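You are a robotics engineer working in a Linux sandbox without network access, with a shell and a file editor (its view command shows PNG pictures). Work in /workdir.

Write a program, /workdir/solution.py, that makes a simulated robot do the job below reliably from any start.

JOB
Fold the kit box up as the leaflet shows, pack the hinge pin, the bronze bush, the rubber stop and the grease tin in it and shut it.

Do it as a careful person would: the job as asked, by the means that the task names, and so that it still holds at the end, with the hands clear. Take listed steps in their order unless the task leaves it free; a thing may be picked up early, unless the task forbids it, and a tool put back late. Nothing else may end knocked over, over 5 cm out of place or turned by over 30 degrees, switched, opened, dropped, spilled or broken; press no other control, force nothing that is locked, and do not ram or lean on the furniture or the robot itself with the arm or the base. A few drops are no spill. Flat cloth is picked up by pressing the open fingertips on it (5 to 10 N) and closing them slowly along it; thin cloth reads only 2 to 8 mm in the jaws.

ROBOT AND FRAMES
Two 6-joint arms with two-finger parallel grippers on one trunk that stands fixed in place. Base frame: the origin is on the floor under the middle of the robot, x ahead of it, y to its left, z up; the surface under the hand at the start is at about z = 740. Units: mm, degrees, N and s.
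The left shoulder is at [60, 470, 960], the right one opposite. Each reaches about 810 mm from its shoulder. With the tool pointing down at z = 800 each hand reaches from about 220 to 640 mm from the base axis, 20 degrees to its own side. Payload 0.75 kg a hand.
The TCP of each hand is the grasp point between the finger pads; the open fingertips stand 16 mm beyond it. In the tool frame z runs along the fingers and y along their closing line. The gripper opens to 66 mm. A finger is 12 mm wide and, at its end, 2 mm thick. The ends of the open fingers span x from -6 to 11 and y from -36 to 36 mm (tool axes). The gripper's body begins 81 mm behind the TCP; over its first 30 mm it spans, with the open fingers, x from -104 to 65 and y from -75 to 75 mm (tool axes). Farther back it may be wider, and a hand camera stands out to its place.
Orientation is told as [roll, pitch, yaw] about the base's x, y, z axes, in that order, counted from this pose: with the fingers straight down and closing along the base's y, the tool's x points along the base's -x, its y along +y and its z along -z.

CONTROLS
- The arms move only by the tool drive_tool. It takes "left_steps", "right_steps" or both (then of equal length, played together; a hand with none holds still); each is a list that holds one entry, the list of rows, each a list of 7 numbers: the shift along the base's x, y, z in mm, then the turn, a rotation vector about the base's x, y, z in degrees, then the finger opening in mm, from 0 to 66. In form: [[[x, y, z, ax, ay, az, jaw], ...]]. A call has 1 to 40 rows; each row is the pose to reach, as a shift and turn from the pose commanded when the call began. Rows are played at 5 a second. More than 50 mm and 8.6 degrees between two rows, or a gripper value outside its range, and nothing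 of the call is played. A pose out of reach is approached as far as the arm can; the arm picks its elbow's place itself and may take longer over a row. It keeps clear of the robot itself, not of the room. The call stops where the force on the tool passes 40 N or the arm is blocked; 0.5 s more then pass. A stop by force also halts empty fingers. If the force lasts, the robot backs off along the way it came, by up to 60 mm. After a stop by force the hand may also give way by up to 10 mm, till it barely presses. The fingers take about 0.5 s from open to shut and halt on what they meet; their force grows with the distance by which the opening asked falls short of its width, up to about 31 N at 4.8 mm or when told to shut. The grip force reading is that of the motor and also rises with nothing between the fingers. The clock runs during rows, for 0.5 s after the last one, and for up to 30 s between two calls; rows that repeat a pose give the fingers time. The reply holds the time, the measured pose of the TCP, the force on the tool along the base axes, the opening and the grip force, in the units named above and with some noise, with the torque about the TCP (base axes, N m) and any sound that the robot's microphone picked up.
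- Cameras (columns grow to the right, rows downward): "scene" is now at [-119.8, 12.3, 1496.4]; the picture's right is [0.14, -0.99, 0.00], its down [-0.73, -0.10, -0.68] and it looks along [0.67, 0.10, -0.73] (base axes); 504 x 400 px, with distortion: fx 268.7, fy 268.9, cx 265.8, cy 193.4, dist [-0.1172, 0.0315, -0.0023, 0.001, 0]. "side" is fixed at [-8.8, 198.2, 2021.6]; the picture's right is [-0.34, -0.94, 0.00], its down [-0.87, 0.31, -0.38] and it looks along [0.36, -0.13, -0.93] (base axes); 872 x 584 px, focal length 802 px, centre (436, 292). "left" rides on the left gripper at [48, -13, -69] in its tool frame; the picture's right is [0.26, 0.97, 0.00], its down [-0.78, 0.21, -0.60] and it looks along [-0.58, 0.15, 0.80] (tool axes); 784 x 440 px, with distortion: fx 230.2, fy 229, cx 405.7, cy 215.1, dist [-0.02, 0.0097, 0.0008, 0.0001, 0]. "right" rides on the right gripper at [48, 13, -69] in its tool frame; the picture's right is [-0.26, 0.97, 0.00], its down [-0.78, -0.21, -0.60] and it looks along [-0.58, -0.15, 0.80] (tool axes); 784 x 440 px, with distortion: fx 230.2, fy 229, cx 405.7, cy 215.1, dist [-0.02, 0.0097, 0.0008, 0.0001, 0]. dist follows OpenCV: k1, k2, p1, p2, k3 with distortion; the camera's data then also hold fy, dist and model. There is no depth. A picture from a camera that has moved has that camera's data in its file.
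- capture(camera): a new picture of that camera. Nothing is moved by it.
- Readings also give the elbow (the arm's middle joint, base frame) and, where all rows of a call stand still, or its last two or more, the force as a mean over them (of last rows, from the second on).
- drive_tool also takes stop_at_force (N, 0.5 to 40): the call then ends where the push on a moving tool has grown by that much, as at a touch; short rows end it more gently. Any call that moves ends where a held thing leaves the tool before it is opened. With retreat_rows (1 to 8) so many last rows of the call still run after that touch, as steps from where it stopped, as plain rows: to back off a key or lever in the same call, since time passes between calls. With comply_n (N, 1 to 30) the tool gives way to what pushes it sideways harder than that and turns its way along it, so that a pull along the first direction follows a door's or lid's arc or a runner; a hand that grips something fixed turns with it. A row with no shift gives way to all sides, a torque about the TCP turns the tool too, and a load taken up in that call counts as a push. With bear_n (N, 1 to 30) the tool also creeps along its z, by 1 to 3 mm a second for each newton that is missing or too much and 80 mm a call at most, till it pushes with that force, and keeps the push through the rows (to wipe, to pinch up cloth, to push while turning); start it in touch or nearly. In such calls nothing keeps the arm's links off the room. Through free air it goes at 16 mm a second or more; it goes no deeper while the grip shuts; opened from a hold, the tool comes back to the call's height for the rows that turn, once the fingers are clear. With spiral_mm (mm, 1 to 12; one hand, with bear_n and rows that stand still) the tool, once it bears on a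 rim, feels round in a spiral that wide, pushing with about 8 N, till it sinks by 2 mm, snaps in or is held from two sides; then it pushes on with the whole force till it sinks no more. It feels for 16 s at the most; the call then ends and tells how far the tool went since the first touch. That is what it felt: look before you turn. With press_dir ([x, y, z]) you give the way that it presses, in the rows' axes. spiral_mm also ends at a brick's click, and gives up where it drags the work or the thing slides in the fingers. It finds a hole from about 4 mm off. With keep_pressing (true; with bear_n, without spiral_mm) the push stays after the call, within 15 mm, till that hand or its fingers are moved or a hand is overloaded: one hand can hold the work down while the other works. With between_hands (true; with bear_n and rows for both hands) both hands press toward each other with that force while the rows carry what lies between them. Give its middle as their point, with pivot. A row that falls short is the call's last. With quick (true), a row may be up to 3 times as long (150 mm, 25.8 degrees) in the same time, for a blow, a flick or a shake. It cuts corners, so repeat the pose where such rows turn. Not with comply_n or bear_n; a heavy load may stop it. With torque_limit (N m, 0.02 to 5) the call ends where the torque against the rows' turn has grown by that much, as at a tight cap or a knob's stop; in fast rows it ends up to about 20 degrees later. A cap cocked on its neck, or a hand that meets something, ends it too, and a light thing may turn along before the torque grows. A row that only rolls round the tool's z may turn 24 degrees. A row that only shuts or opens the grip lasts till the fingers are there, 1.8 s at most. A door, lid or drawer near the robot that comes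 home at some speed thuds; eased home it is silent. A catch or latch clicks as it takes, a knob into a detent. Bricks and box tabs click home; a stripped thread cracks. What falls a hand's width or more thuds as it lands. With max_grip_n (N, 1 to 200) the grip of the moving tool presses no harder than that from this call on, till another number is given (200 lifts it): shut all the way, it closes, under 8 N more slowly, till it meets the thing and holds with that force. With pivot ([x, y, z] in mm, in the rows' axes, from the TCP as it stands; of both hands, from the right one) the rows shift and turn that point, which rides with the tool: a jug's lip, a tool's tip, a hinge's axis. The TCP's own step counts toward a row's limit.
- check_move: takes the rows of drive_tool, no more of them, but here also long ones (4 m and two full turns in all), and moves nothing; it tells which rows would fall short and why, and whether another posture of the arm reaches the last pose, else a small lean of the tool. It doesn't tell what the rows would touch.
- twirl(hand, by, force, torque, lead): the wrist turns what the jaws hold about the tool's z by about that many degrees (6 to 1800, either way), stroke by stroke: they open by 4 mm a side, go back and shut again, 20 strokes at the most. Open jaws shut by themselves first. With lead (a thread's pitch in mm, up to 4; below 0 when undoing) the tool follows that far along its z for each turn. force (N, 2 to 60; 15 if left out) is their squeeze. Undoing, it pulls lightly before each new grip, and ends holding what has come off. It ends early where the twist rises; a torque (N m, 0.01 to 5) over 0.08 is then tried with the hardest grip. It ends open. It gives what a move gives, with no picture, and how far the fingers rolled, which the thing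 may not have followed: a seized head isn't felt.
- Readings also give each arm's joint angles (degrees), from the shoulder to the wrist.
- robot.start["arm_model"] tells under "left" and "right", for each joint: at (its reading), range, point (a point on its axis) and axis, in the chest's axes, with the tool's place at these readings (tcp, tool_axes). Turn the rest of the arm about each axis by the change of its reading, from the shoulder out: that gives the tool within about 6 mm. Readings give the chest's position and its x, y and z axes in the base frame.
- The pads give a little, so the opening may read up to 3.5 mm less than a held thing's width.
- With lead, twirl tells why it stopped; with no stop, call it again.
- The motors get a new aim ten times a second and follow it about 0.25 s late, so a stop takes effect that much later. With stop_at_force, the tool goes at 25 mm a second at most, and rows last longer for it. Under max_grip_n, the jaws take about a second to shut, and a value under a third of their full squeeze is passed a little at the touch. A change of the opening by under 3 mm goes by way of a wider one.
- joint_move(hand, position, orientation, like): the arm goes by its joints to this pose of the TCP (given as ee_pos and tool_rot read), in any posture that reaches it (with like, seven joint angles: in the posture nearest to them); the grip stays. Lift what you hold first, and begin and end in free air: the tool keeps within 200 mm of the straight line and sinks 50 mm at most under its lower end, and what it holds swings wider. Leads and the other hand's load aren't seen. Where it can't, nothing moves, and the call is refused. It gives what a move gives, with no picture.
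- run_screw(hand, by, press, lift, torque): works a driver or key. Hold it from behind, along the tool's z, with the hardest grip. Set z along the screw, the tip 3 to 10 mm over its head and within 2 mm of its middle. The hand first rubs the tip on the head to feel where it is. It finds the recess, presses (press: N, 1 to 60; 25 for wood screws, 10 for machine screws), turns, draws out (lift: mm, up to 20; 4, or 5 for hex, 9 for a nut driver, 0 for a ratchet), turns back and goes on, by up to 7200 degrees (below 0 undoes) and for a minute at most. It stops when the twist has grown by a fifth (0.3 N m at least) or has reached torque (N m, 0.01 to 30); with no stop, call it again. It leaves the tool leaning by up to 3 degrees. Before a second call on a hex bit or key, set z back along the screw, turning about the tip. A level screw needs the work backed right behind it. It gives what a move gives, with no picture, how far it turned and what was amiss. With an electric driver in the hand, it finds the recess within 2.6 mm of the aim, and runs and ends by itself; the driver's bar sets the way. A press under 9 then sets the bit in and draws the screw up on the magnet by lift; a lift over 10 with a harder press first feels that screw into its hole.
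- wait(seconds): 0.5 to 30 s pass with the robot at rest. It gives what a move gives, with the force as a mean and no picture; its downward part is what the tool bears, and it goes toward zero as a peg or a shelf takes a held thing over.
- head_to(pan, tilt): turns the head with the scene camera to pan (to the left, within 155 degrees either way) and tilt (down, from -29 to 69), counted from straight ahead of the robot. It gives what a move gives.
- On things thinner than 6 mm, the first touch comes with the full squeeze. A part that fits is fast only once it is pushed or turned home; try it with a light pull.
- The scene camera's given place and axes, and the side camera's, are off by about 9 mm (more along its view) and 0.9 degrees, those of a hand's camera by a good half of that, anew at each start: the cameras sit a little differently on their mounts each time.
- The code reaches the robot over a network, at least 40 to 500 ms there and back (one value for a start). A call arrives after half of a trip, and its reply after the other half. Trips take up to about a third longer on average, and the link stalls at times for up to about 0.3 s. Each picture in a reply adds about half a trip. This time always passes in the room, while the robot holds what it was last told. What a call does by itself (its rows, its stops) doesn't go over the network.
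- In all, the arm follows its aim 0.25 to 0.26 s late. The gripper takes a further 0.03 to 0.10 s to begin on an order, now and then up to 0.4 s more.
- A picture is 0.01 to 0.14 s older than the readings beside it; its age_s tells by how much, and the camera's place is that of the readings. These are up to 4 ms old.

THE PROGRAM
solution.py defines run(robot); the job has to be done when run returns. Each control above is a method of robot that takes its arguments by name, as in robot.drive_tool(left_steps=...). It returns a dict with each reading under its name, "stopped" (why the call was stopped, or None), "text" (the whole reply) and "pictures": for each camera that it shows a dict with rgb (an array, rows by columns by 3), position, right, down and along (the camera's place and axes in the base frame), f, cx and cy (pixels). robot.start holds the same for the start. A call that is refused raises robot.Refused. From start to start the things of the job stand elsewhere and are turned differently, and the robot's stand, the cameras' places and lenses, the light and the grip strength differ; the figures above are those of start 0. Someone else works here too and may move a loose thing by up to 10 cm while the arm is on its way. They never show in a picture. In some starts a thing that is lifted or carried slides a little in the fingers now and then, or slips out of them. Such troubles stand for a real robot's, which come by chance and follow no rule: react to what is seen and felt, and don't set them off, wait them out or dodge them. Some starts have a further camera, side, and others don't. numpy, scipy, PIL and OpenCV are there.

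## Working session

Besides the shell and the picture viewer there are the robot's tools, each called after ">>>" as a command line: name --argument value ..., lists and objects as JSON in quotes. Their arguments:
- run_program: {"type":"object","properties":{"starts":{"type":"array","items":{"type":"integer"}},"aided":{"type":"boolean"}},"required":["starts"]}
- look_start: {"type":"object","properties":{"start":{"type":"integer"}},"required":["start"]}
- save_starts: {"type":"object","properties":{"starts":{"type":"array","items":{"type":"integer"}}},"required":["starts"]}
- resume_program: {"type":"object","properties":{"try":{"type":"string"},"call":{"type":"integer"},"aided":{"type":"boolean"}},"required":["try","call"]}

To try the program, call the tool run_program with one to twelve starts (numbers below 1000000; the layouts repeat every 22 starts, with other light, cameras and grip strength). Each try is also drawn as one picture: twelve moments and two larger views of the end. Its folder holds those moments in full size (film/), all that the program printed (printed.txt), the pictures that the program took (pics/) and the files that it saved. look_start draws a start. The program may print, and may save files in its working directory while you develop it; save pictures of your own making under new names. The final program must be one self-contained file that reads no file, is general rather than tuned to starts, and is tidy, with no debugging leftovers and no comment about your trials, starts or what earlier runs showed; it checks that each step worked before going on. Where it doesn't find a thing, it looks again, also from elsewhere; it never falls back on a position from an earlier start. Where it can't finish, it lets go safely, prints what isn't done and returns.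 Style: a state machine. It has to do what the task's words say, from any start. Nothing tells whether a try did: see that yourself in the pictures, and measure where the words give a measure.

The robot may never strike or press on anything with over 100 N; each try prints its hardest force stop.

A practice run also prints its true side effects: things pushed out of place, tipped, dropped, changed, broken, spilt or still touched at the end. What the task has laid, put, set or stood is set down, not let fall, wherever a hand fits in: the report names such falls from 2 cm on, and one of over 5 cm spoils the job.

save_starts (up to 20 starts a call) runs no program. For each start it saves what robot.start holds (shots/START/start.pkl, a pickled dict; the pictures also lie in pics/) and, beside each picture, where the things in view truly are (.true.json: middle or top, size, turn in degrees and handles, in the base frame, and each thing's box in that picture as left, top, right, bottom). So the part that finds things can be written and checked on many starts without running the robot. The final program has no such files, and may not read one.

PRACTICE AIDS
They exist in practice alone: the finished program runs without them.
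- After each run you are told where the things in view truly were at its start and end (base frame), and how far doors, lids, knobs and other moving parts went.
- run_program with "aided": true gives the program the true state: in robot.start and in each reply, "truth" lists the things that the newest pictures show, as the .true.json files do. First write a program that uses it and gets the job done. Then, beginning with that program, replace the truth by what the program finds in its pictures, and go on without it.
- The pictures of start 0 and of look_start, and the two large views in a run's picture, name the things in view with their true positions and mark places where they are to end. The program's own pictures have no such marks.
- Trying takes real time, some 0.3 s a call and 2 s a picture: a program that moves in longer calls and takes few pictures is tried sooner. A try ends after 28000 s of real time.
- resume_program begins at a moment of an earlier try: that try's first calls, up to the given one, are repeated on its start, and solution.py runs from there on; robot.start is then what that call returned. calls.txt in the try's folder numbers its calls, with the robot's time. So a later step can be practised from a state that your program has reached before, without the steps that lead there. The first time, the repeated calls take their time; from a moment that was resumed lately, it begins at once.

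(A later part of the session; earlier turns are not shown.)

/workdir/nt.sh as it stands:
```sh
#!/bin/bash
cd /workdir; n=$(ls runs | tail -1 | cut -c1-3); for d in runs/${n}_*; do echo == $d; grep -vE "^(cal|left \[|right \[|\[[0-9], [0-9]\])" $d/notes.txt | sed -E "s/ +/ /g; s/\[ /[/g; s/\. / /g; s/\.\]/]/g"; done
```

>>> resume_program --try "047_start10" --call 584 --aided true

```text
start 10: the program ran to its end; ended at 1176 s after 61 calls; force stops 0; side effects: none; picture: runs/048_start10/film.png
truly, at the start (base frame, mm): kit box middle [398.0, -78.0, 741.0], turned -6.0 degrees; hinge pin middle [347.0, -432.0, 750.0], turned -134.0 degrees; kit box inside top [398.0, -76.0, 743.0], turned -6.0 degrees; bronze bush middle [675.0, -194.0, 750.0], turned -173.0 degrees; rubber stop middle [344.0, 301.0, 750.0], turned -116.0 degrees; grease tin middle [472.0, 345.0, 750.0], turned 21.0 degrees; kit box left lid wing middle [314.0, 132.0, 741.0], turned to 0.0 degrees (shut 90.0, open 0.0); kit box lid middle [419.0, 118.0, 741.0], turned to 0.0 degrees (shut 90.0, open 0.0); kit box left back ear middle [293.0, 34.0, 741.0], turned to 0.0 degrees (shut 90.0, open 0.0); kit box back wall middle [409.0, 23.0, 741.0], turned to -0.0 degrees (shut 90.0, open 0.0); kit box lid flap middle [428.0, 209.0, 741.0], turned to 0.0 degrees (shut 90.0, open 0.0); kit box left front ear middle [272.0, -168.0, 741.0], turned to -0.0 degrees (shut 90.0, open 0.0); kit box front wall middle [388.0, -179.0, 741.0], turned to -0.0 degrees (shut 90.0, open 0.0); kit box wall top middle [385.0, -206.0, 741.0], turned to -0.0 degrees (shut 90.0, open 0.0); kit box left side middle [283.0, -66.0, 741.0], turned to 0.0 degrees (shut 90.0, open 0.0);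 kit box inner wall middle [382.0, -234.0, 741.0], turned to -0.0 degrees (shut 90.0, open 0.0)
truly, at the end (base frame, mm): kit box middle [412.0, -203.0, 741.0], turned 6.0 degrees; hinge pin middle [347.0, -432.0, 750.0], turned -134.0 degrees; kit box inside top [412.0, -202.0, 743.0], turned 6.0 degrees; bronze bush middle [675.0, -194.0, 750.0], turned -173.0 degrees; rubber stop middle [335.0, 306.0, 750.0], turned -138.0 degrees; grease tin middle [472.0, 345.0, 750.0], turned 21.0 degrees; kit box lid flap middle [395.0, -44.0, 887.0], turned to 103.9 degrees (shut 90.0, open 0.0); kit box lid middle [396.0, -52.0, 818.0], turned to 54.5 degrees (shut 90.0, open 0.0); kit box wall top middle [420.0, -276.0, 791.0], turned to 81.7 degrees (shut 90.0, open 0.0); kit box inner wall middle [420.0, -273.0, 767.0], turned to 97.4 degrees (shut 90.0, open 0.0); kit box front wall middle [420.0, -280.0, 766.0], turned to 89.5 degrees (shut 90.0, open 0.0); kit box left lid wing middle [313.0, -77.0, 828.0], turned to 96.8 degrees (shut 90.0, open 0.0); kit box right side middle [504.0, -193.0, 766.0], turned to 88.9 degrees (shut 90.0, open 0.0); kit box right lid wing middle [481.0, -58.0, 828.0], turned to 99.0 degrees (shut 90.0, open 0.0); kit box right back ear middle [470.0, -129.0, 766.0], turned to 102.3 degrees (shut 90.0, open 0.0); kit box left side middle [321.0, -213.0, 766.0], turned to 88.9 degrees (shut 90.0, open 0.0)
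truly, parts that move: kit box left lid wing turns from 90 (shut) to 0 (open) degrees: 0 at the start, 0 to 160.8 on the way, 96.8 at the end; kit box lid turns from 90 (shut) to 0 (open) degrees: 0 at the start, 0 to 98.2 on the way, 54.5 at the end; kit box left back ear turns from 90 (shut) to 0 (open) degrees: 0 at the start, 0 to 101 on the way, 101 at the end; kit box back wall turns from 90 (shut) to 0 (open) degrees: -0 at the start, -0 to 29.8 on the way, 12.6 at the end; kit box lid flap turns from 90 (shut) to 0 (open) degrees: 0 at the start, 0 to 172 on the way, 103.9 at the end; kit box left front ear turns from 90 (shut) to 0 (open) degrees: -0 at the start, -0 to -0 on the way, -0 at the end; kit box front wall turns from 90 (shut) to 0 (open) degrees: -0 at the start, -0 to 89.6 on the way, 89.5 at the end; kit box wall top turns from 90 (shut) to 0 (open) degrees: -0 at the start, -0 to 81.7 on the way, 81.7 at the end
```

```bash
cd /workdir && ./nt.sh
```

```text
== runs/048_start10
== shut @584 t=0 #584 box 402,-45,0 fbe=101 ffe=90 fs=89 flap=104 front=90 inner=98 nbe=98 ns=89 nw=97 rim=81
  [181 13 -0] j0 m[-0 1 -1] p[-0 -0 1] #599 box 402,-45,0 back=8 lid=10
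  [155 83 2] j0 m[2 2 0] p[0 -1 1] #600 box 402,-45,0 back=12 lid=23
  [116 126 0] j0 m[0 1 -0] p[0 -1 0] #601 box 402,-45,0 back=18 lid=41
  [69 147 2] j0 m[2 -0 1] p[-0 -1 -0] #602 box 402,-45,0 back=23 lid=56
  [25 148 1] j0 m[1 -1 1] p[1 -1 -1] #603 box 402,-45,0 fw=99 lid=74
== shut2 @616 t=1093.8 #616 box 402,-79,3 back=6 fs=89 fw=99 flap=104 front=90 inner=98 lid=28 ns=89 nw=97 rim=81
  [66 2 7] j0 m[7 4 2] p[0 0 0] #617 box 401,-141,4 
  [47 2 4] j0 m[4 3 1] p[-0 2 2] #618 box 403,-160,4 
  [35 4 5] j0 m[5 5 -0] p[-1 4 5] #619 box 404,-170,4 
  [30 19 7] j0 m[7 7 -4] p[-1 5 9] #620 box 404,-171,4 
  [24 34 5] j0 m[5 9 -9] p[-2 5 9] #621 box 404,-171,4 back=8
  [22 34 5] j0 m[5 4 -1] p[-1 5 5] #622 box 404,-171,4 
  [16 36 2] j0 m[2 0 2] p[-1 5 4] #623 box 405,-174,4 lid=29
  [-15 39 26] j0 m[26 18 -1] p[-0 -4 0] #625 box 402,-191,7 lid=33
  [9 26 -4] j65 m[-5 -6 10] p[0 5 -0] #626 box 407,-187,3 TILT 4 back=13 lid=42
  [7 32 -4] j65 m[-5 -5 4] p[-1 7 4] #627 box 407,-188,4 TILT 3 lid=50
  [3 38 -1] j65 m[-2 -1 -2] p[-2 6 5] #628 box 406,-189,4 TILT 2 back=16 lid=57
  [2 36 0] j65 m[-0 -1 0] p[-1 5 3] #629 box 406,-191,4 lid=62
  [1 35 3] j65 m[3 0 1] p[-1 5 3] #630 box 406,-190,4 lid=67
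  [2 37 1] j65 m[0 -1 -1] p[-1 5 4] #631 box 406,-191,4 lid=71
  [1 38 -0] j65 m[-1 1 -2] p[-0 4 2] #632 box 406,-190,4 back=10 lid=82
  [1 39 -1] j65 m[-1 1 -3] p[-0 4 2] #633 box 406,-190,4 back=4 lid=92
  [2 38 -1] j65 m[-1 0 -2] p[-0 4 1] #634 box 406,-190,4 back=1 lid=97
held [48 52 -7] j65 m[-1 1 -1] #637 box 407,-190,5 
== end @642 t=1164.2 #642 box 412,-203,6 fbe=102 fs=89 fw=99 flap=104 inner=97 lid=54 nbe=101 ns=89 nw=97 rim=82
#645 box 412,-203,6 fbe=102 fs=89 fw=99 flap=104 front=90 inner=97 lid=54 ns=89 nw=97 rim=82
```

```bash
cd /workdir; ls; wc -l src/*.py exp/*.py
```

```text
__pycache__
build.sh
exp
lib.py
nt.sh
pics
runs
shots
solution.py
src
start0
vw.py
    50 src/00_head.py
   258 src/10_arm.py
   165 src/20_card.py
    47 src/25_room.py
   229 src/30_sight.py
   118 src/35_moves.py
   317 src/40_job.py
    26 exp/a1.py
    10 exp/a2.py
    54 exp/base0.py
   107 exp/dev.py
    31 exp/dry.py
    24 exp/e1.py
    18 exp/e10.py
    19 exp/e11.py
    21 exp/e12.py
    21 exp/e2.py
    28 exp/e3.py
    38 exp/e4.py
    31 exp/e5.py
    34 exp/e6.py
    40 exp/e7.py
    26 exp/e8.py
    63 exp/e9.py
    60 exp/flat.py
    38 exp/geo.py
    23 exp/k1.py
    29 exp/k2.py
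    20 exp/k3.py
    26 exp/k4.py
    76 exp/kin.py
    22 exp/kin2.py
    27 exp/lay.py
    16 exp/t1.py
    50 exp/tips.py
  2162 total
```

```bash
cd /workdir; cat src/00_head.py src/10_arm.py src/20_card.py src/25_room.py
```

```text
"""Folds the kit box as its leaflet shows, packs the four parts and shuts the lid."""
from itertools import product

import cv2
import numpy as np
from scipy.ndimage import map_coordinates
from scipy.spatial import cKDTree
from scipy.spatial.distance import cdist
from scipy.spatial.transform import Rotation

TABLE = 740.0
UP = np.array([0.0, 0.0, 1.0])
RAD = np.pi / 180


class Trouble(Exception):
    """A step of the job could not be done."""


def vec(*values):
    return np.array(values, float)


def unit(v):
    return np.asarray(v, float) / np.linalg.norm(v, axis=-1, keepdims=True)


def sin(degrees):
    return np.sin(degrees * RAD)


def cos(degrees):
    return np.cos(degrees * RAD)


def turn(rotvec):
    """Rotation matrix of a rotation vector in degrees."""
    return cv2.Rodrigues(np.asarray(rotvec, float) * RAD)[0]


def rotvec(matrix):
    return Rotation.from_matrix(matrix).as_rotvec(degrees=True)


def wrap(degrees, period=360):
    return (degrees + period / 2) % period - period / 2


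def sample(image, pixels):
    return map_coordinates(image, [pixels[..., 1], pixels[..., 0]], order=1, mode="nearest")


# ---------------------------------------------------------------- arms

TIP = vec(4.1, 0, 16)
UPPER_ARM, FOREARM, HAND_LENGTH = np.hypot(59.55, 300), 300.0, 199.7
LINKS = np.array([[0, 0, 0], [59.55, 0, 300], [200, 0, 0], [100, 0, 0], [105, 0, 0], [94.7, 0, 0]])
FLANGE = np.array([[0, 0, 1], [0, 1, 0], [-1, 0, 0.0]])
DOWNWARD = np.diag([-1.0, 1, -1])
JOINT_RANGE = np.array([[-175, -104, 2, -175, -105, -175], [175, 70, 178, 175, 126, 175.0]])
FRICTION = vec(0.2, 0.62, 0.42, 0.11, 0.1, 0.3)
SAG = vec(0, 0.135, 0.16, 0.4, 0.3, 0)
STIFFNESS = vec(45, 260, 230, 55, 40, 15) * 1000 * RAD


class Pose:
    """Place of the point midway between the fingertips, the tool's axes, the jaw opening and the force to exert."""

    def __init__(self, tip, axes, jaw, push=(0, 0, 0)):
        self.tip, self.axes, self.jaw, self.push = np.asarray(tip, float), axes, float(jaw), np.asarray(push, float)

    @property
    def tcp(self):
        return self.tip - self.axes @ TIP

    def shifted(self, by):
        return Pose(self.tip + by, self.axes, self.jaw, self.push)

    def with_jaw(self, jaw):
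        return Pose(self.tip, self.axes, jaw, self.push)

    def pushing(self, push=(0, 0, 0)):
        return Pose(self.tip, self.axes, self.jaw, push)

    def toward(self, other, part):
        swing = rotvec(other.axes @ self.axes.T)
        return Pose(self.tip + part * (other.tip - self.tip), turn(swing * part) @ self.axes,
                    self.jaw + part * (other.jaw - self.jaw), self.push + part * (other.push - self.push))


def tool_axes(along, camera_side):
    """Tool axes with the fingers pointing `along` and the hand camera toward `camera_side`."""
    z = unit(along)
    y = unit(np.cross(z, camera_side))
    return np.stack([np.cross(y, z), y, z], 1)


class Arm:
    """Kinematics of one arm, and what is known of the errors of its readings."""

    def __init__(self, name, reply):
        self.name, self.side = name, 1 if name == "left" else -1
        self.shoulder = vec(60, 470 * self.side, 960)
        self.errors = np.zeros(18)
        self.mount_error = np.zeros(6)
        self.sliding = np.zeros(6)
        self.lag = np.zeros(6)
        self.read(reply)
        self.aim = self.joints.copy()
        self.command = self.goal = pose = self.pose
        picture = reply["pictures"][name]
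        self.mount = (pose.axes.T @ (picture["position"] - pose.tcp),
                      pose.axes.T @ np.stack([picture[k] for k in ("right", "down", "along")], 1))

    def read(self, reply):
        axes = Rotation.from_euler("xyz", reply[self.name + "_tool_rot"], degrees=True).as_matrix() * vec(-1, 1, -1)
        self.joints = self.solve(Pose(reply[self.name + "_ee_pos"] + axes @ TIP, axes, 0))
        self.opening = reply[self.name + "_opening"]
        self.force = np.array(reply.get(self.name + "_mean force", reply[self.name + "_ft_force"]))

    def chain(self, q):
        """Points on and directions of the joint axes, then the TCP and the tool's axes."""
        s = self.side
        local = np.array([[0, 0, -s], [0, 1, 0], [0, 1, 0], [-s, 0, 0], [0, 1, 0], [-s, 0, 0.0]])
        frame, at, points, axes = np.eye(3), self.shoulder, [], []
        for axis, angle, link in zip(local, q - vec(0, 0, 90, 0, 0, 0), LINKS):
            points.append(at)
            axes.append(frame @ axis)
            frame = frame @ turn(axis * angle)
            at = at + frame @ link
        return np.array(points), np.array(axes), at, frame @ FLANGE

    def pose_at(self, q, jaw):
        tcp, axes = self.chain(q)[2:]
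        return Pose(tcp + axes @ TIP, axes, jaw)

    def solve(self, pose):
        """Joint angles for a pose; one beyond reach gives the stretched arm."""
        wrist = pose.tcp - HAND_LENGTH * pose.axes[:, 2] - self.shoulder
        span = np.linalg.norm(wrist)
        heading = np.arctan2(wrist[1], wrist[0]) / RAD
        at_shoulder = np.arccos(min(1, (UPPER_ARM ** 2 + span ** 2 - FOREARM ** 2) / (2 * UPPER_ARM * span)))
        at_elbow = np.arccos(max(-1, (UPPER_ARM ** 2 + FOREARM ** 2 - span ** 2) / (2 * UPPER_ARM * FOREARM)))
        crook = np.arctan2(300, 59.55)
        lift = (crook - np.arcsin(wrist[2] / span) - at_shoulder) / RAD
        bend = 270 - (crook + at_elbow) / RAD
        m = (turn(UP * heading) @ turn([0, lift + bend - 90, 0])).T @ pose.axes @ FLANGE.T
        return vec(-self.side * heading, lift, bend, -self.side * np.arctan2(m[1, 0], -m[2, 0]) / RAD,
                   np.arccos(np.clip(m[0, 0], -1, 1)) / RAD, -self.side * np.arctan2(m[0, 1], m[0, 2]) / RAD)

    def room(self, pose):
        """Degrees to spare at the tightest joint, counting a stretched elbow and a straight wrist."""
        q = self.solve(pose)
        return min((q - JOINT_RANGE[0]).min(), (JOINT_RANGE[1] - q).min(), (q[2] - 18) / 2, q[4] - 8)

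    def weight(self, q):
        """Torques of the arm's own weight about its joints."""
        points, axes, tcp, tool = self.chain(q)
        hand = points[4] + 0.45 * (tcp - points[4]) - 15 * tool[:, 0]
        torque = np.zeros(6)
        for joints, mass, centre in ((2, 0.8, points[1:3].mean(0)), (4, 0.75, points[[2, 4]].mean(0)), (6, 1.0, hand)):
            moment = np.cross(centre - points[:joints], -0.00981 * mass * UP)
            torque[:joints] += (axes[:joints] * moment).sum(1)
        return torque

    def error_basis(self, q):
        """Joint errors per unit of offset, of play and of bending under the arm's own weight."""
        torque = self.weight(q)
        return np.hstack([np.eye(6), np.diag(np.tanh(torque / 0.08)), np.diag(torque)])

    def true_joints(self, q):
        return q + self.error_basis(q) @ self.errors

    @property
    def pose(self):
        """Where the hand truly is."""
        return self.pose_at(self.true_joints(self.joints), self.opening)

    def levers(self, pose):
        """Joint torques per unit of force at the fingertips."""
        points, axes = self.chain(self.solve(pose))[:2]
        return np.cross(axes, pose.tip - points)

    def command_for(self, pose):
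        """The pose to ask for next, so that the hand truly comes to `pose`."""
        q = self.solve(pose)
        q = q - self.error_basis(q - self.errors[:6]) @ self.errors + self.levers(pose) @ pose.push / STIFFNESS
        self.sliding = np.clip(self.sliding + (q + self.lag - self.aim) / 0.2, -1, 1)
        self.aim, self.goal = q + self.lag, pose
        return self.pose_at(self.aim + FRICTION * self.sliding - SAG * self.weight(q), pose.jaw)

    def miss(self):
        """The way from where the fingertips are to where they were sent."""
        return self.goal.tip - self.pose.tip

    def force_for(self, way):
        """The force that bends the arm by that way."""
        levers = self.levers(self.goal)
        return np.linalg.solve(levers.T @ (levers * RAD / STIFFNESS[:, None]), way)

    def learn_lag(self, gain):
        """In free air: takes note of how far the joints fell short."""
        self.lag = np.clip(self.lag + gain * np.clip(self.aim - self.lag - self.joints, -1, 1), -1, 1)


class Body:
    """Moves the two arms along lists of true poses."""

    def __init__(self, robot):
        self.robot = robot
        self.left, self.right = Arm("left", robot.start), Arm("right", robot.start)
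        self.arms = (self.left, self.right)
        self.heard, self.slipped = "", False

    def take(self, reply):
        for arm in self.arms:
            arm.read(reply)
        self.heard += reply["text"]
        self.slipped = "left the tool" in reply["text"]
        SPY.calls.append({a.name: dict(n=SPY.n, t=reply["t"], q=a.joints, aim=a.aim, cmd=a.solve(a.command), s=a.sliding, F=a.force, T=reply[a.name + '_ft_torque'], P=(a.command.tip, a.command.axes), lag=a.lag.copy(), jaw=a.opening) for a in self.arms})  # DEV

    def play(self, tracks, **options):
        """Plays one pose a row for each arm in `tracks`; tells whether all rows were played."""
        length = max(map(len, tracks.values()))
        rows = {arm: [] for arm in tracks}
        for i in range(length):
            last = {arm: rows[arm][-1] if rows[arm] else arm.command for arm in tracks}
            ahead = {arm: arm.command_for(track[min(i, len(track) - 1)]) for arm, track in tracks.items()}
            parts = max(steps_between(last[arm], ahead[arm], 45, 8.4) for arm in tracks)
            for arm in tracks:
                rows[arm] += [last[arm].toward(ahead[arm], k / parts) for k in range(1, parts + 1)]
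        for first in range(0, max(map(len, rows.values())), 40):
            steps = {}
            for arm in tracks:
                chunk, base = rows[arm][first:first + 40], arm.command
                steps[arm.name + "_steps"] = [[np.r_[p.tcp - base.tcp, rotvec(p.axes @ base.axes.T),
                                                     np.clip(p.jaw, 0, 66)].round(3).tolist() for p in chunk]]
                arm.command = chunk[-1]
            reply = self.robot.drive_tool(**steps, **options)
            self.take(reply)
            if reply["stopped"] or "out of reach" in reply["text"]:
                for arm in tracks:
                    arm.aim, arm.sliding = arm.joints + arm.lag, np.zeros(6)
                    arm.command = arm.pose_at(arm.joints - SAG * arm.weight(arm.joints), arm.goal.jaw)
                    arm.goal = arm.pose.with_jaw(arm.goal.jaw)
                return False
        return True

    def move(self, arm, poses, step=20, rest=1, **options):
        """Goes through the poses in straight lines, `step` mm a row."""
        return self.play({arm: straight(arm.goal, poses, step) + [poses[-1]] * rest}, **options)

    def go(self, arm, pose):
        """Goes through free air by the joints, after which the commanded pose is known exactly."""
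        command = arm.command_for(pose)
        angles = Rotation.from_matrix(command.axes @ DOWNWARD).as_euler("xyz", degrees=True)
        self.take(self.robot.joint_move(hand=arm.name, position=command.tcp.tolist(), orientation=angles.tolist()))
        arm.command = command

    def wait(self, seconds):
        self.take(self.robot.wait(seconds=seconds))

    def settle(self, arm, within=2.0):
        """In free air: makes up for what the hand fell short of its goal."""
        for _ in range(4):
            if np.linalg.norm(arm.miss()) < within:
                break
            short = 0.7 * arm.miss()
            arm.command = arm.command.shifted(-short)
            arm.aim = arm.aim - arm.solve(arm.goal) + arm.solve(arm.goal.shifted(-short))
            self.play({arm: [arm.goal]})

    def follow(self, arm, poses, step=6, most=10, only=1):
        """Goes through the poses against what resists, pushing harder as the hand falls behind."""
        extra = np.zeros(3)
        for pose in poses:
            while not self.move(arm, [pose.pushing(pose.push + extra)], step, rest=0):
                if not self.slipped:
                    return False
            SPY.trace(arm)  # DEV
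            extra = extra + 0.7 * arm.force_for(arm.miss() * only) * only
            extra *= most / max(most, np.linalg.norm(extra))
        return True


def steps_between(a, b, step, swing=7.5):
    return max(1, int(np.ceil(np.linalg.norm(b.tip - a.tip) / step)),
               int(np.ceil(np.linalg.norm(rotvec(b.axes @ a.axes.T)) / swing)))


def straight(start, poses, step):
    track = []
    for a, b in zip([start] + poses, poses):
        count = steps_between(a, b, step)
        track += [a.toward(b, k / count) for k in range(1, count + 1)]
    return track


def swung(arm, start, end, step=35):
    """A track with the fingertips on a straight line and the wrist turning the way its joints allow."""
    first, last = arm.solve(start), arm.solve(end)
    count = max(steps_between(start, end, step, 6.5), int(np.ceil(np.abs(last - first).max() / 9)))
    track = []
    for part in np.arange(1, count + 1) / count:
        pose = arm.pose_at(first + part * (last - first), end.jaw)
        level = start.tip[2] + part * (end.tip[2] - start.tip[2])
        track.append(pose.shifted(UP * max(0, level - pose.tip[2])))
    return track


# ---------------------------------------------------------------- the card

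HALF = 1.5


def mirrored(half):
    return half + [(-u, v) for u, v in half[::-1]]


def panel_table():
    """Name: (parent, a point of the crease, way from the crease into the panel, outline).

    Flat-card coordinates: u away from the robot, v toward the lid, from the floor's middle."""
    table = {
        "floor": (None, (0, 0), (0, 1), mirrored([(91.5, -76.5), (91.5, 76.5)])),
        "front": ("floor", (0, -76.5), (0, -1), mirrored([(93, -125.5), (93, -76.5)])),
        "rim": ("front", (0, -125.5), (0, -1), mirrored([(89, -132.5), (89, -125.5)])),
        "inner": ("rim", (0, -132.5), (0, -1), mirrored([(86.5, -178), (89, -132.5)])),
        "back": ("floor", (0, 76.5), (0, 1), mirrored([(91.5, 76.5), (91.5, 125.5)])),
        "lid": ("back", (0, 125.5), (0, 1), mirrored([(88, 125.5), (88, 268.5)])),
        "flap": ("lid", (0, 268.5), (0, 1), mirrored([(83, 268.5), (71, 308.5)])),
    }
    for name, s in (("near", -1), ("far", 1)):
        for part, parent, crease, way, outline in (
                ("side", "floor", (91.5, 0), (1, 0), [(91.5, -73), (141, -73), (141, 73), (91.5, 73)]),
                ("front ear", name + " side", (117, -73), (0, -1),
                 [(95, -133), (129.5, -133), (139.5, -114), (139.5, -73), (95, -73)]),
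                ("back ear", name + " side", (117, 73), (0, 1),
                 [(95, 73), (139.5, 73), (139.5, 110), (129.5, 129), (95, 129)]),
                ("wing", "lid", (87, 197), (1, 0),
                 [(87, 131.3), (100, 135.3), (110, 144.5), (119, 158.5), (128.3, 176), (128.3, 246.3), (87, 261.3)])):
            table[f"{name} {part}"] = (parent, (s * crease[0], crease[1]), (s * way[0], way[1]),
                                       [(s * u, v) for u, v in outline][::s])
    return table


class Panel:
    """One stiff piece of the card, with points along its cut edges."""

    def __init__(self, name, parent, crease, way, outline):
        self.name, self.parent = name, parent
        self.crease, self.way = vec(*crease, 0), vec(*way, 0)
        self.axis = np.cross(self.way, UP)
        self.corners = np.array([(u, v, 0.0) for u, v in outline])
        self.sides = np.roll(self.corners, -1, 0) - self.corners
        self.normals = np.cross(unit(self.sides), UP)
        self.depth, self.width = np.ptp(self.corners @ self.way), np.ptp(self.corners @ self.axis)

    def covers(self, points, margin=0.0):
        return (points @ self.normals.T - (self.corners * self.normals).sum(1)).max(-1) < margin

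    def border(self, spacing):
        points, normals = [], []
        for corner, side, normal in zip(self.corners, self.sides, self.normals):
            length = np.linalg.norm(side)
            for along in np.arange(3, length - 2, spacing):
                points.append(corner + side * along / length)
                normals.append(normal)
        points, normals = np.array(points), np.array(normals)
        if self.name == "inner":
            points[(normals[:, 1] < -0.9) & (np.abs(np.abs(points[:, 0]) - 50.5) < 17), 1] -= 3
        return points, normals


PANELS = {name: Panel(name, *row) for name, row in panel_table().items()}
CREASES = [name for name in PANELS if name != "floor"]


def card_edges(spacing=4):
    """Points on all panel borders: their panel, place, outward normal and whether they lie on a crease."""
    owner, points, normals, creased = [], [], [], []
    for index, panel in enumerate(PANELS.values()):
        at, out = panel.border(spacing)
        shared = np.zeros(len(at), bool)
        for child in PANELS.values():
            if child.parent == panel.name:
                shared |= child.covers(at + 0.5 * out)
        at, out = at[~shared], out[~shared]
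        owner += [index] * len(at)
        points.append(at)
        normals.append(out)
        creased.append((out @ panel.way < -0.99) & (panel.parent is not None))
    return np.array(owner), np.vstack(points), np.vstack(normals), np.concatenate(creased)


EDGE_OWNER, EDGE_POINTS, EDGE_NORMALS, EDGE_CREASED = card_edges()


class Card:
    """Where the card lies and how far each crease is folded; `hand` is -1 with the lid to the right."""

    def __init__(self, x, y, yaw, hand):
        self.state = np.r_[x, y, yaw, np.zeros(len(CREASES))]
        self.hand = hand

    def __getitem__(self, crease):
        return self.state[3 + CREASES.index(crease)]

    def __setitem__(self, crease, angle):
        self.state[3 + CREASES.index(crease)] = angle

    def folded(self, angles=()):
        """A copy with some creases at other angles."""
        other = Card(0, 0, 0, self.hand)
        other.state = self.state.copy()
        for crease, angle in dict(angles).items():
            other[crease] = angle
        return other

    @property
    def axes(self):
        return turn(UP * self.state[2]) * vec(1, self.hand, 1)

    def at(self, u, v, height):
        """Base-frame place of a point given from the floor's middle and above the table."""
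        return vec(*self.state[:2], TABLE) + self.axes @ vec(u, v, height)

    def frames(self):
        """For each panel the (matrix, shift) that takes its flat coordinates to the base frame."""
        frames = {"floor": (self.axes, self.at(0, 0, HALF))}
        for name, angle in zip(CREASES, self.state[3:]):
            panel = PANELS[name]
            matrix, shift = frames[panel.parent]
            fold = turn(panel.axis * angle)
            frames[name] = (matrix @ fold, shift + matrix @ (panel.crease - fold @ panel.crease))
        return frames

    def point(self, name, u, v, lift=0.0):
        matrix, shift = self.frames()[name]
        return matrix @ vec(u, v, lift) + shift

    def edges(self):
        """Edge points, their outward normals and their panels' face normals in the base frame."""
        matrices, shifts = (np.array(x)[EDGE_OWNER] for x in zip(*self.frames().values()))
        return (np.einsum("nij,nj->ni", matrices, EDGE_POINTS) + shifts,
                np.einsum("nij,nj->ni", matrices, EDGE_NORMALS), matrices[:, :, 2])

    def hits(self, eye, points, margin=0.0):
        """Per panel and point: how far beyond the point the sight line meets that panel (inf if not)."""
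        rays = points - eye
        distance = np.linalg.norm(rays, axis=1)
        beyond = []
        for name, (matrix, shift) in self.frames().items():
            origin, way = (eye - shift) @ matrix, rays @ matrix
            reach = -origin[2] / (way[:, 2] + 1e-9)
            met = PANELS[name].covers(origin + reach[:, None] * way, margin) & (reach > 0)
            beyond.append(np.where(met, (reach - 1) * distance, np.inf))
        return np.array(beyond)

    def motions(self, points, owner):
        """How the points move per unit of each state variable."""
        moves = np.zeros((len(self.state), len(points), 3))
        moves[0, :, 0] = moves[1, :, 1] = 1
        moves[2] = np.cross(UP, points - self.at(0, 0, 0)) * RAD
        frames = self.frames()
        for index, name in enumerate(PANELS):
            mine = owner == index
            while name != "floor":
                panel, (matrix, shift) = PANELS[name], frames[name]
                moves[3 + CREASES.index(name), mine] = self.hand * RAD * np.cross(
                    matrix @ panel.axis, points[mine] - matrix @ panel.crease - shift)
                name = panel.parent
        return moves


# ---------------------------------------------------------------- clearances

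PLINTH_FRONT, PLINTH_TOP = 180, 881
FINGER_SECTIONS = ((16, (-1, 9.3), (0, 1.5)), (-22, (-14, 17), (3, 16)), (-45, (-21, 22), (5, 27)), (-78, (-33, 28), (5, 31)))


def block(xs, ys, zs, spacing=18):
    axes = [np.linspace(low, high, int((high - low) / spacing) + 2) for low, high in (xs, ys, zs)]
    return np.stack(np.meshgrid(*axes), -1).reshape(-1, 3)


def finger_points():
    depth, widths, thickness = (np.array(column)[::-1] for column in zip(*FINGER_SECTIONS))
    return np.array([(x, np.interp(z, depth, y), z) for z in np.arange(16, -79, -4.0) for y in thickness.T
                     for x in np.linspace(*(np.interp(z, depth, w) for w in widths.T), 3)])


FINGER = finger_points()
HAND_BODY = np.vstack([block((-38, 22), (-75, 75), (-110, -81)), block((-104, -45), (-22, 22), (-138, -100)),
                       block((-22, 22), (-30, 30), (-218, -110)), block((38, 64), (-24, 24), (-90, -64))])


def hand_points(pose):
    """Points on the fingers and on the gripper's body, in the base frame."""
    finger = FINGER + vec(0, pose.jaw / 2, 0)
    return [points @ pose.axes.T + pose.tcp for points in (np.vstack([finger, finger * vec(1, -1, 1)]), HAND_BODY)]


def gap_between(a, b):
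    return cdist(np.vstack(hand_points(a)), np.vstack(hand_points(b))).min()


def gap_to_plinth(pose):
    points = np.vstack(hand_points(pose))
    return np.maximum(points[:, 0] - PLINTH_FRONT, points[:, 2] - PLINTH_TOP).min()


def gaps_to_card(points, card):
    """The least distance of the points from each panel's surface."""
    gaps = {}
    for name, (matrix, shift) in card.frames().items():
        panel, local = PANELS[name], (points - shift) @ matrix
        outside = (local @ panel.normals.T - (panel.corners * panel.normals).sum(1)).max(1)
        gaps[name] = np.hypot(np.maximum(outside, 0), local[:, 2]).min() - HALF
    return gaps
```

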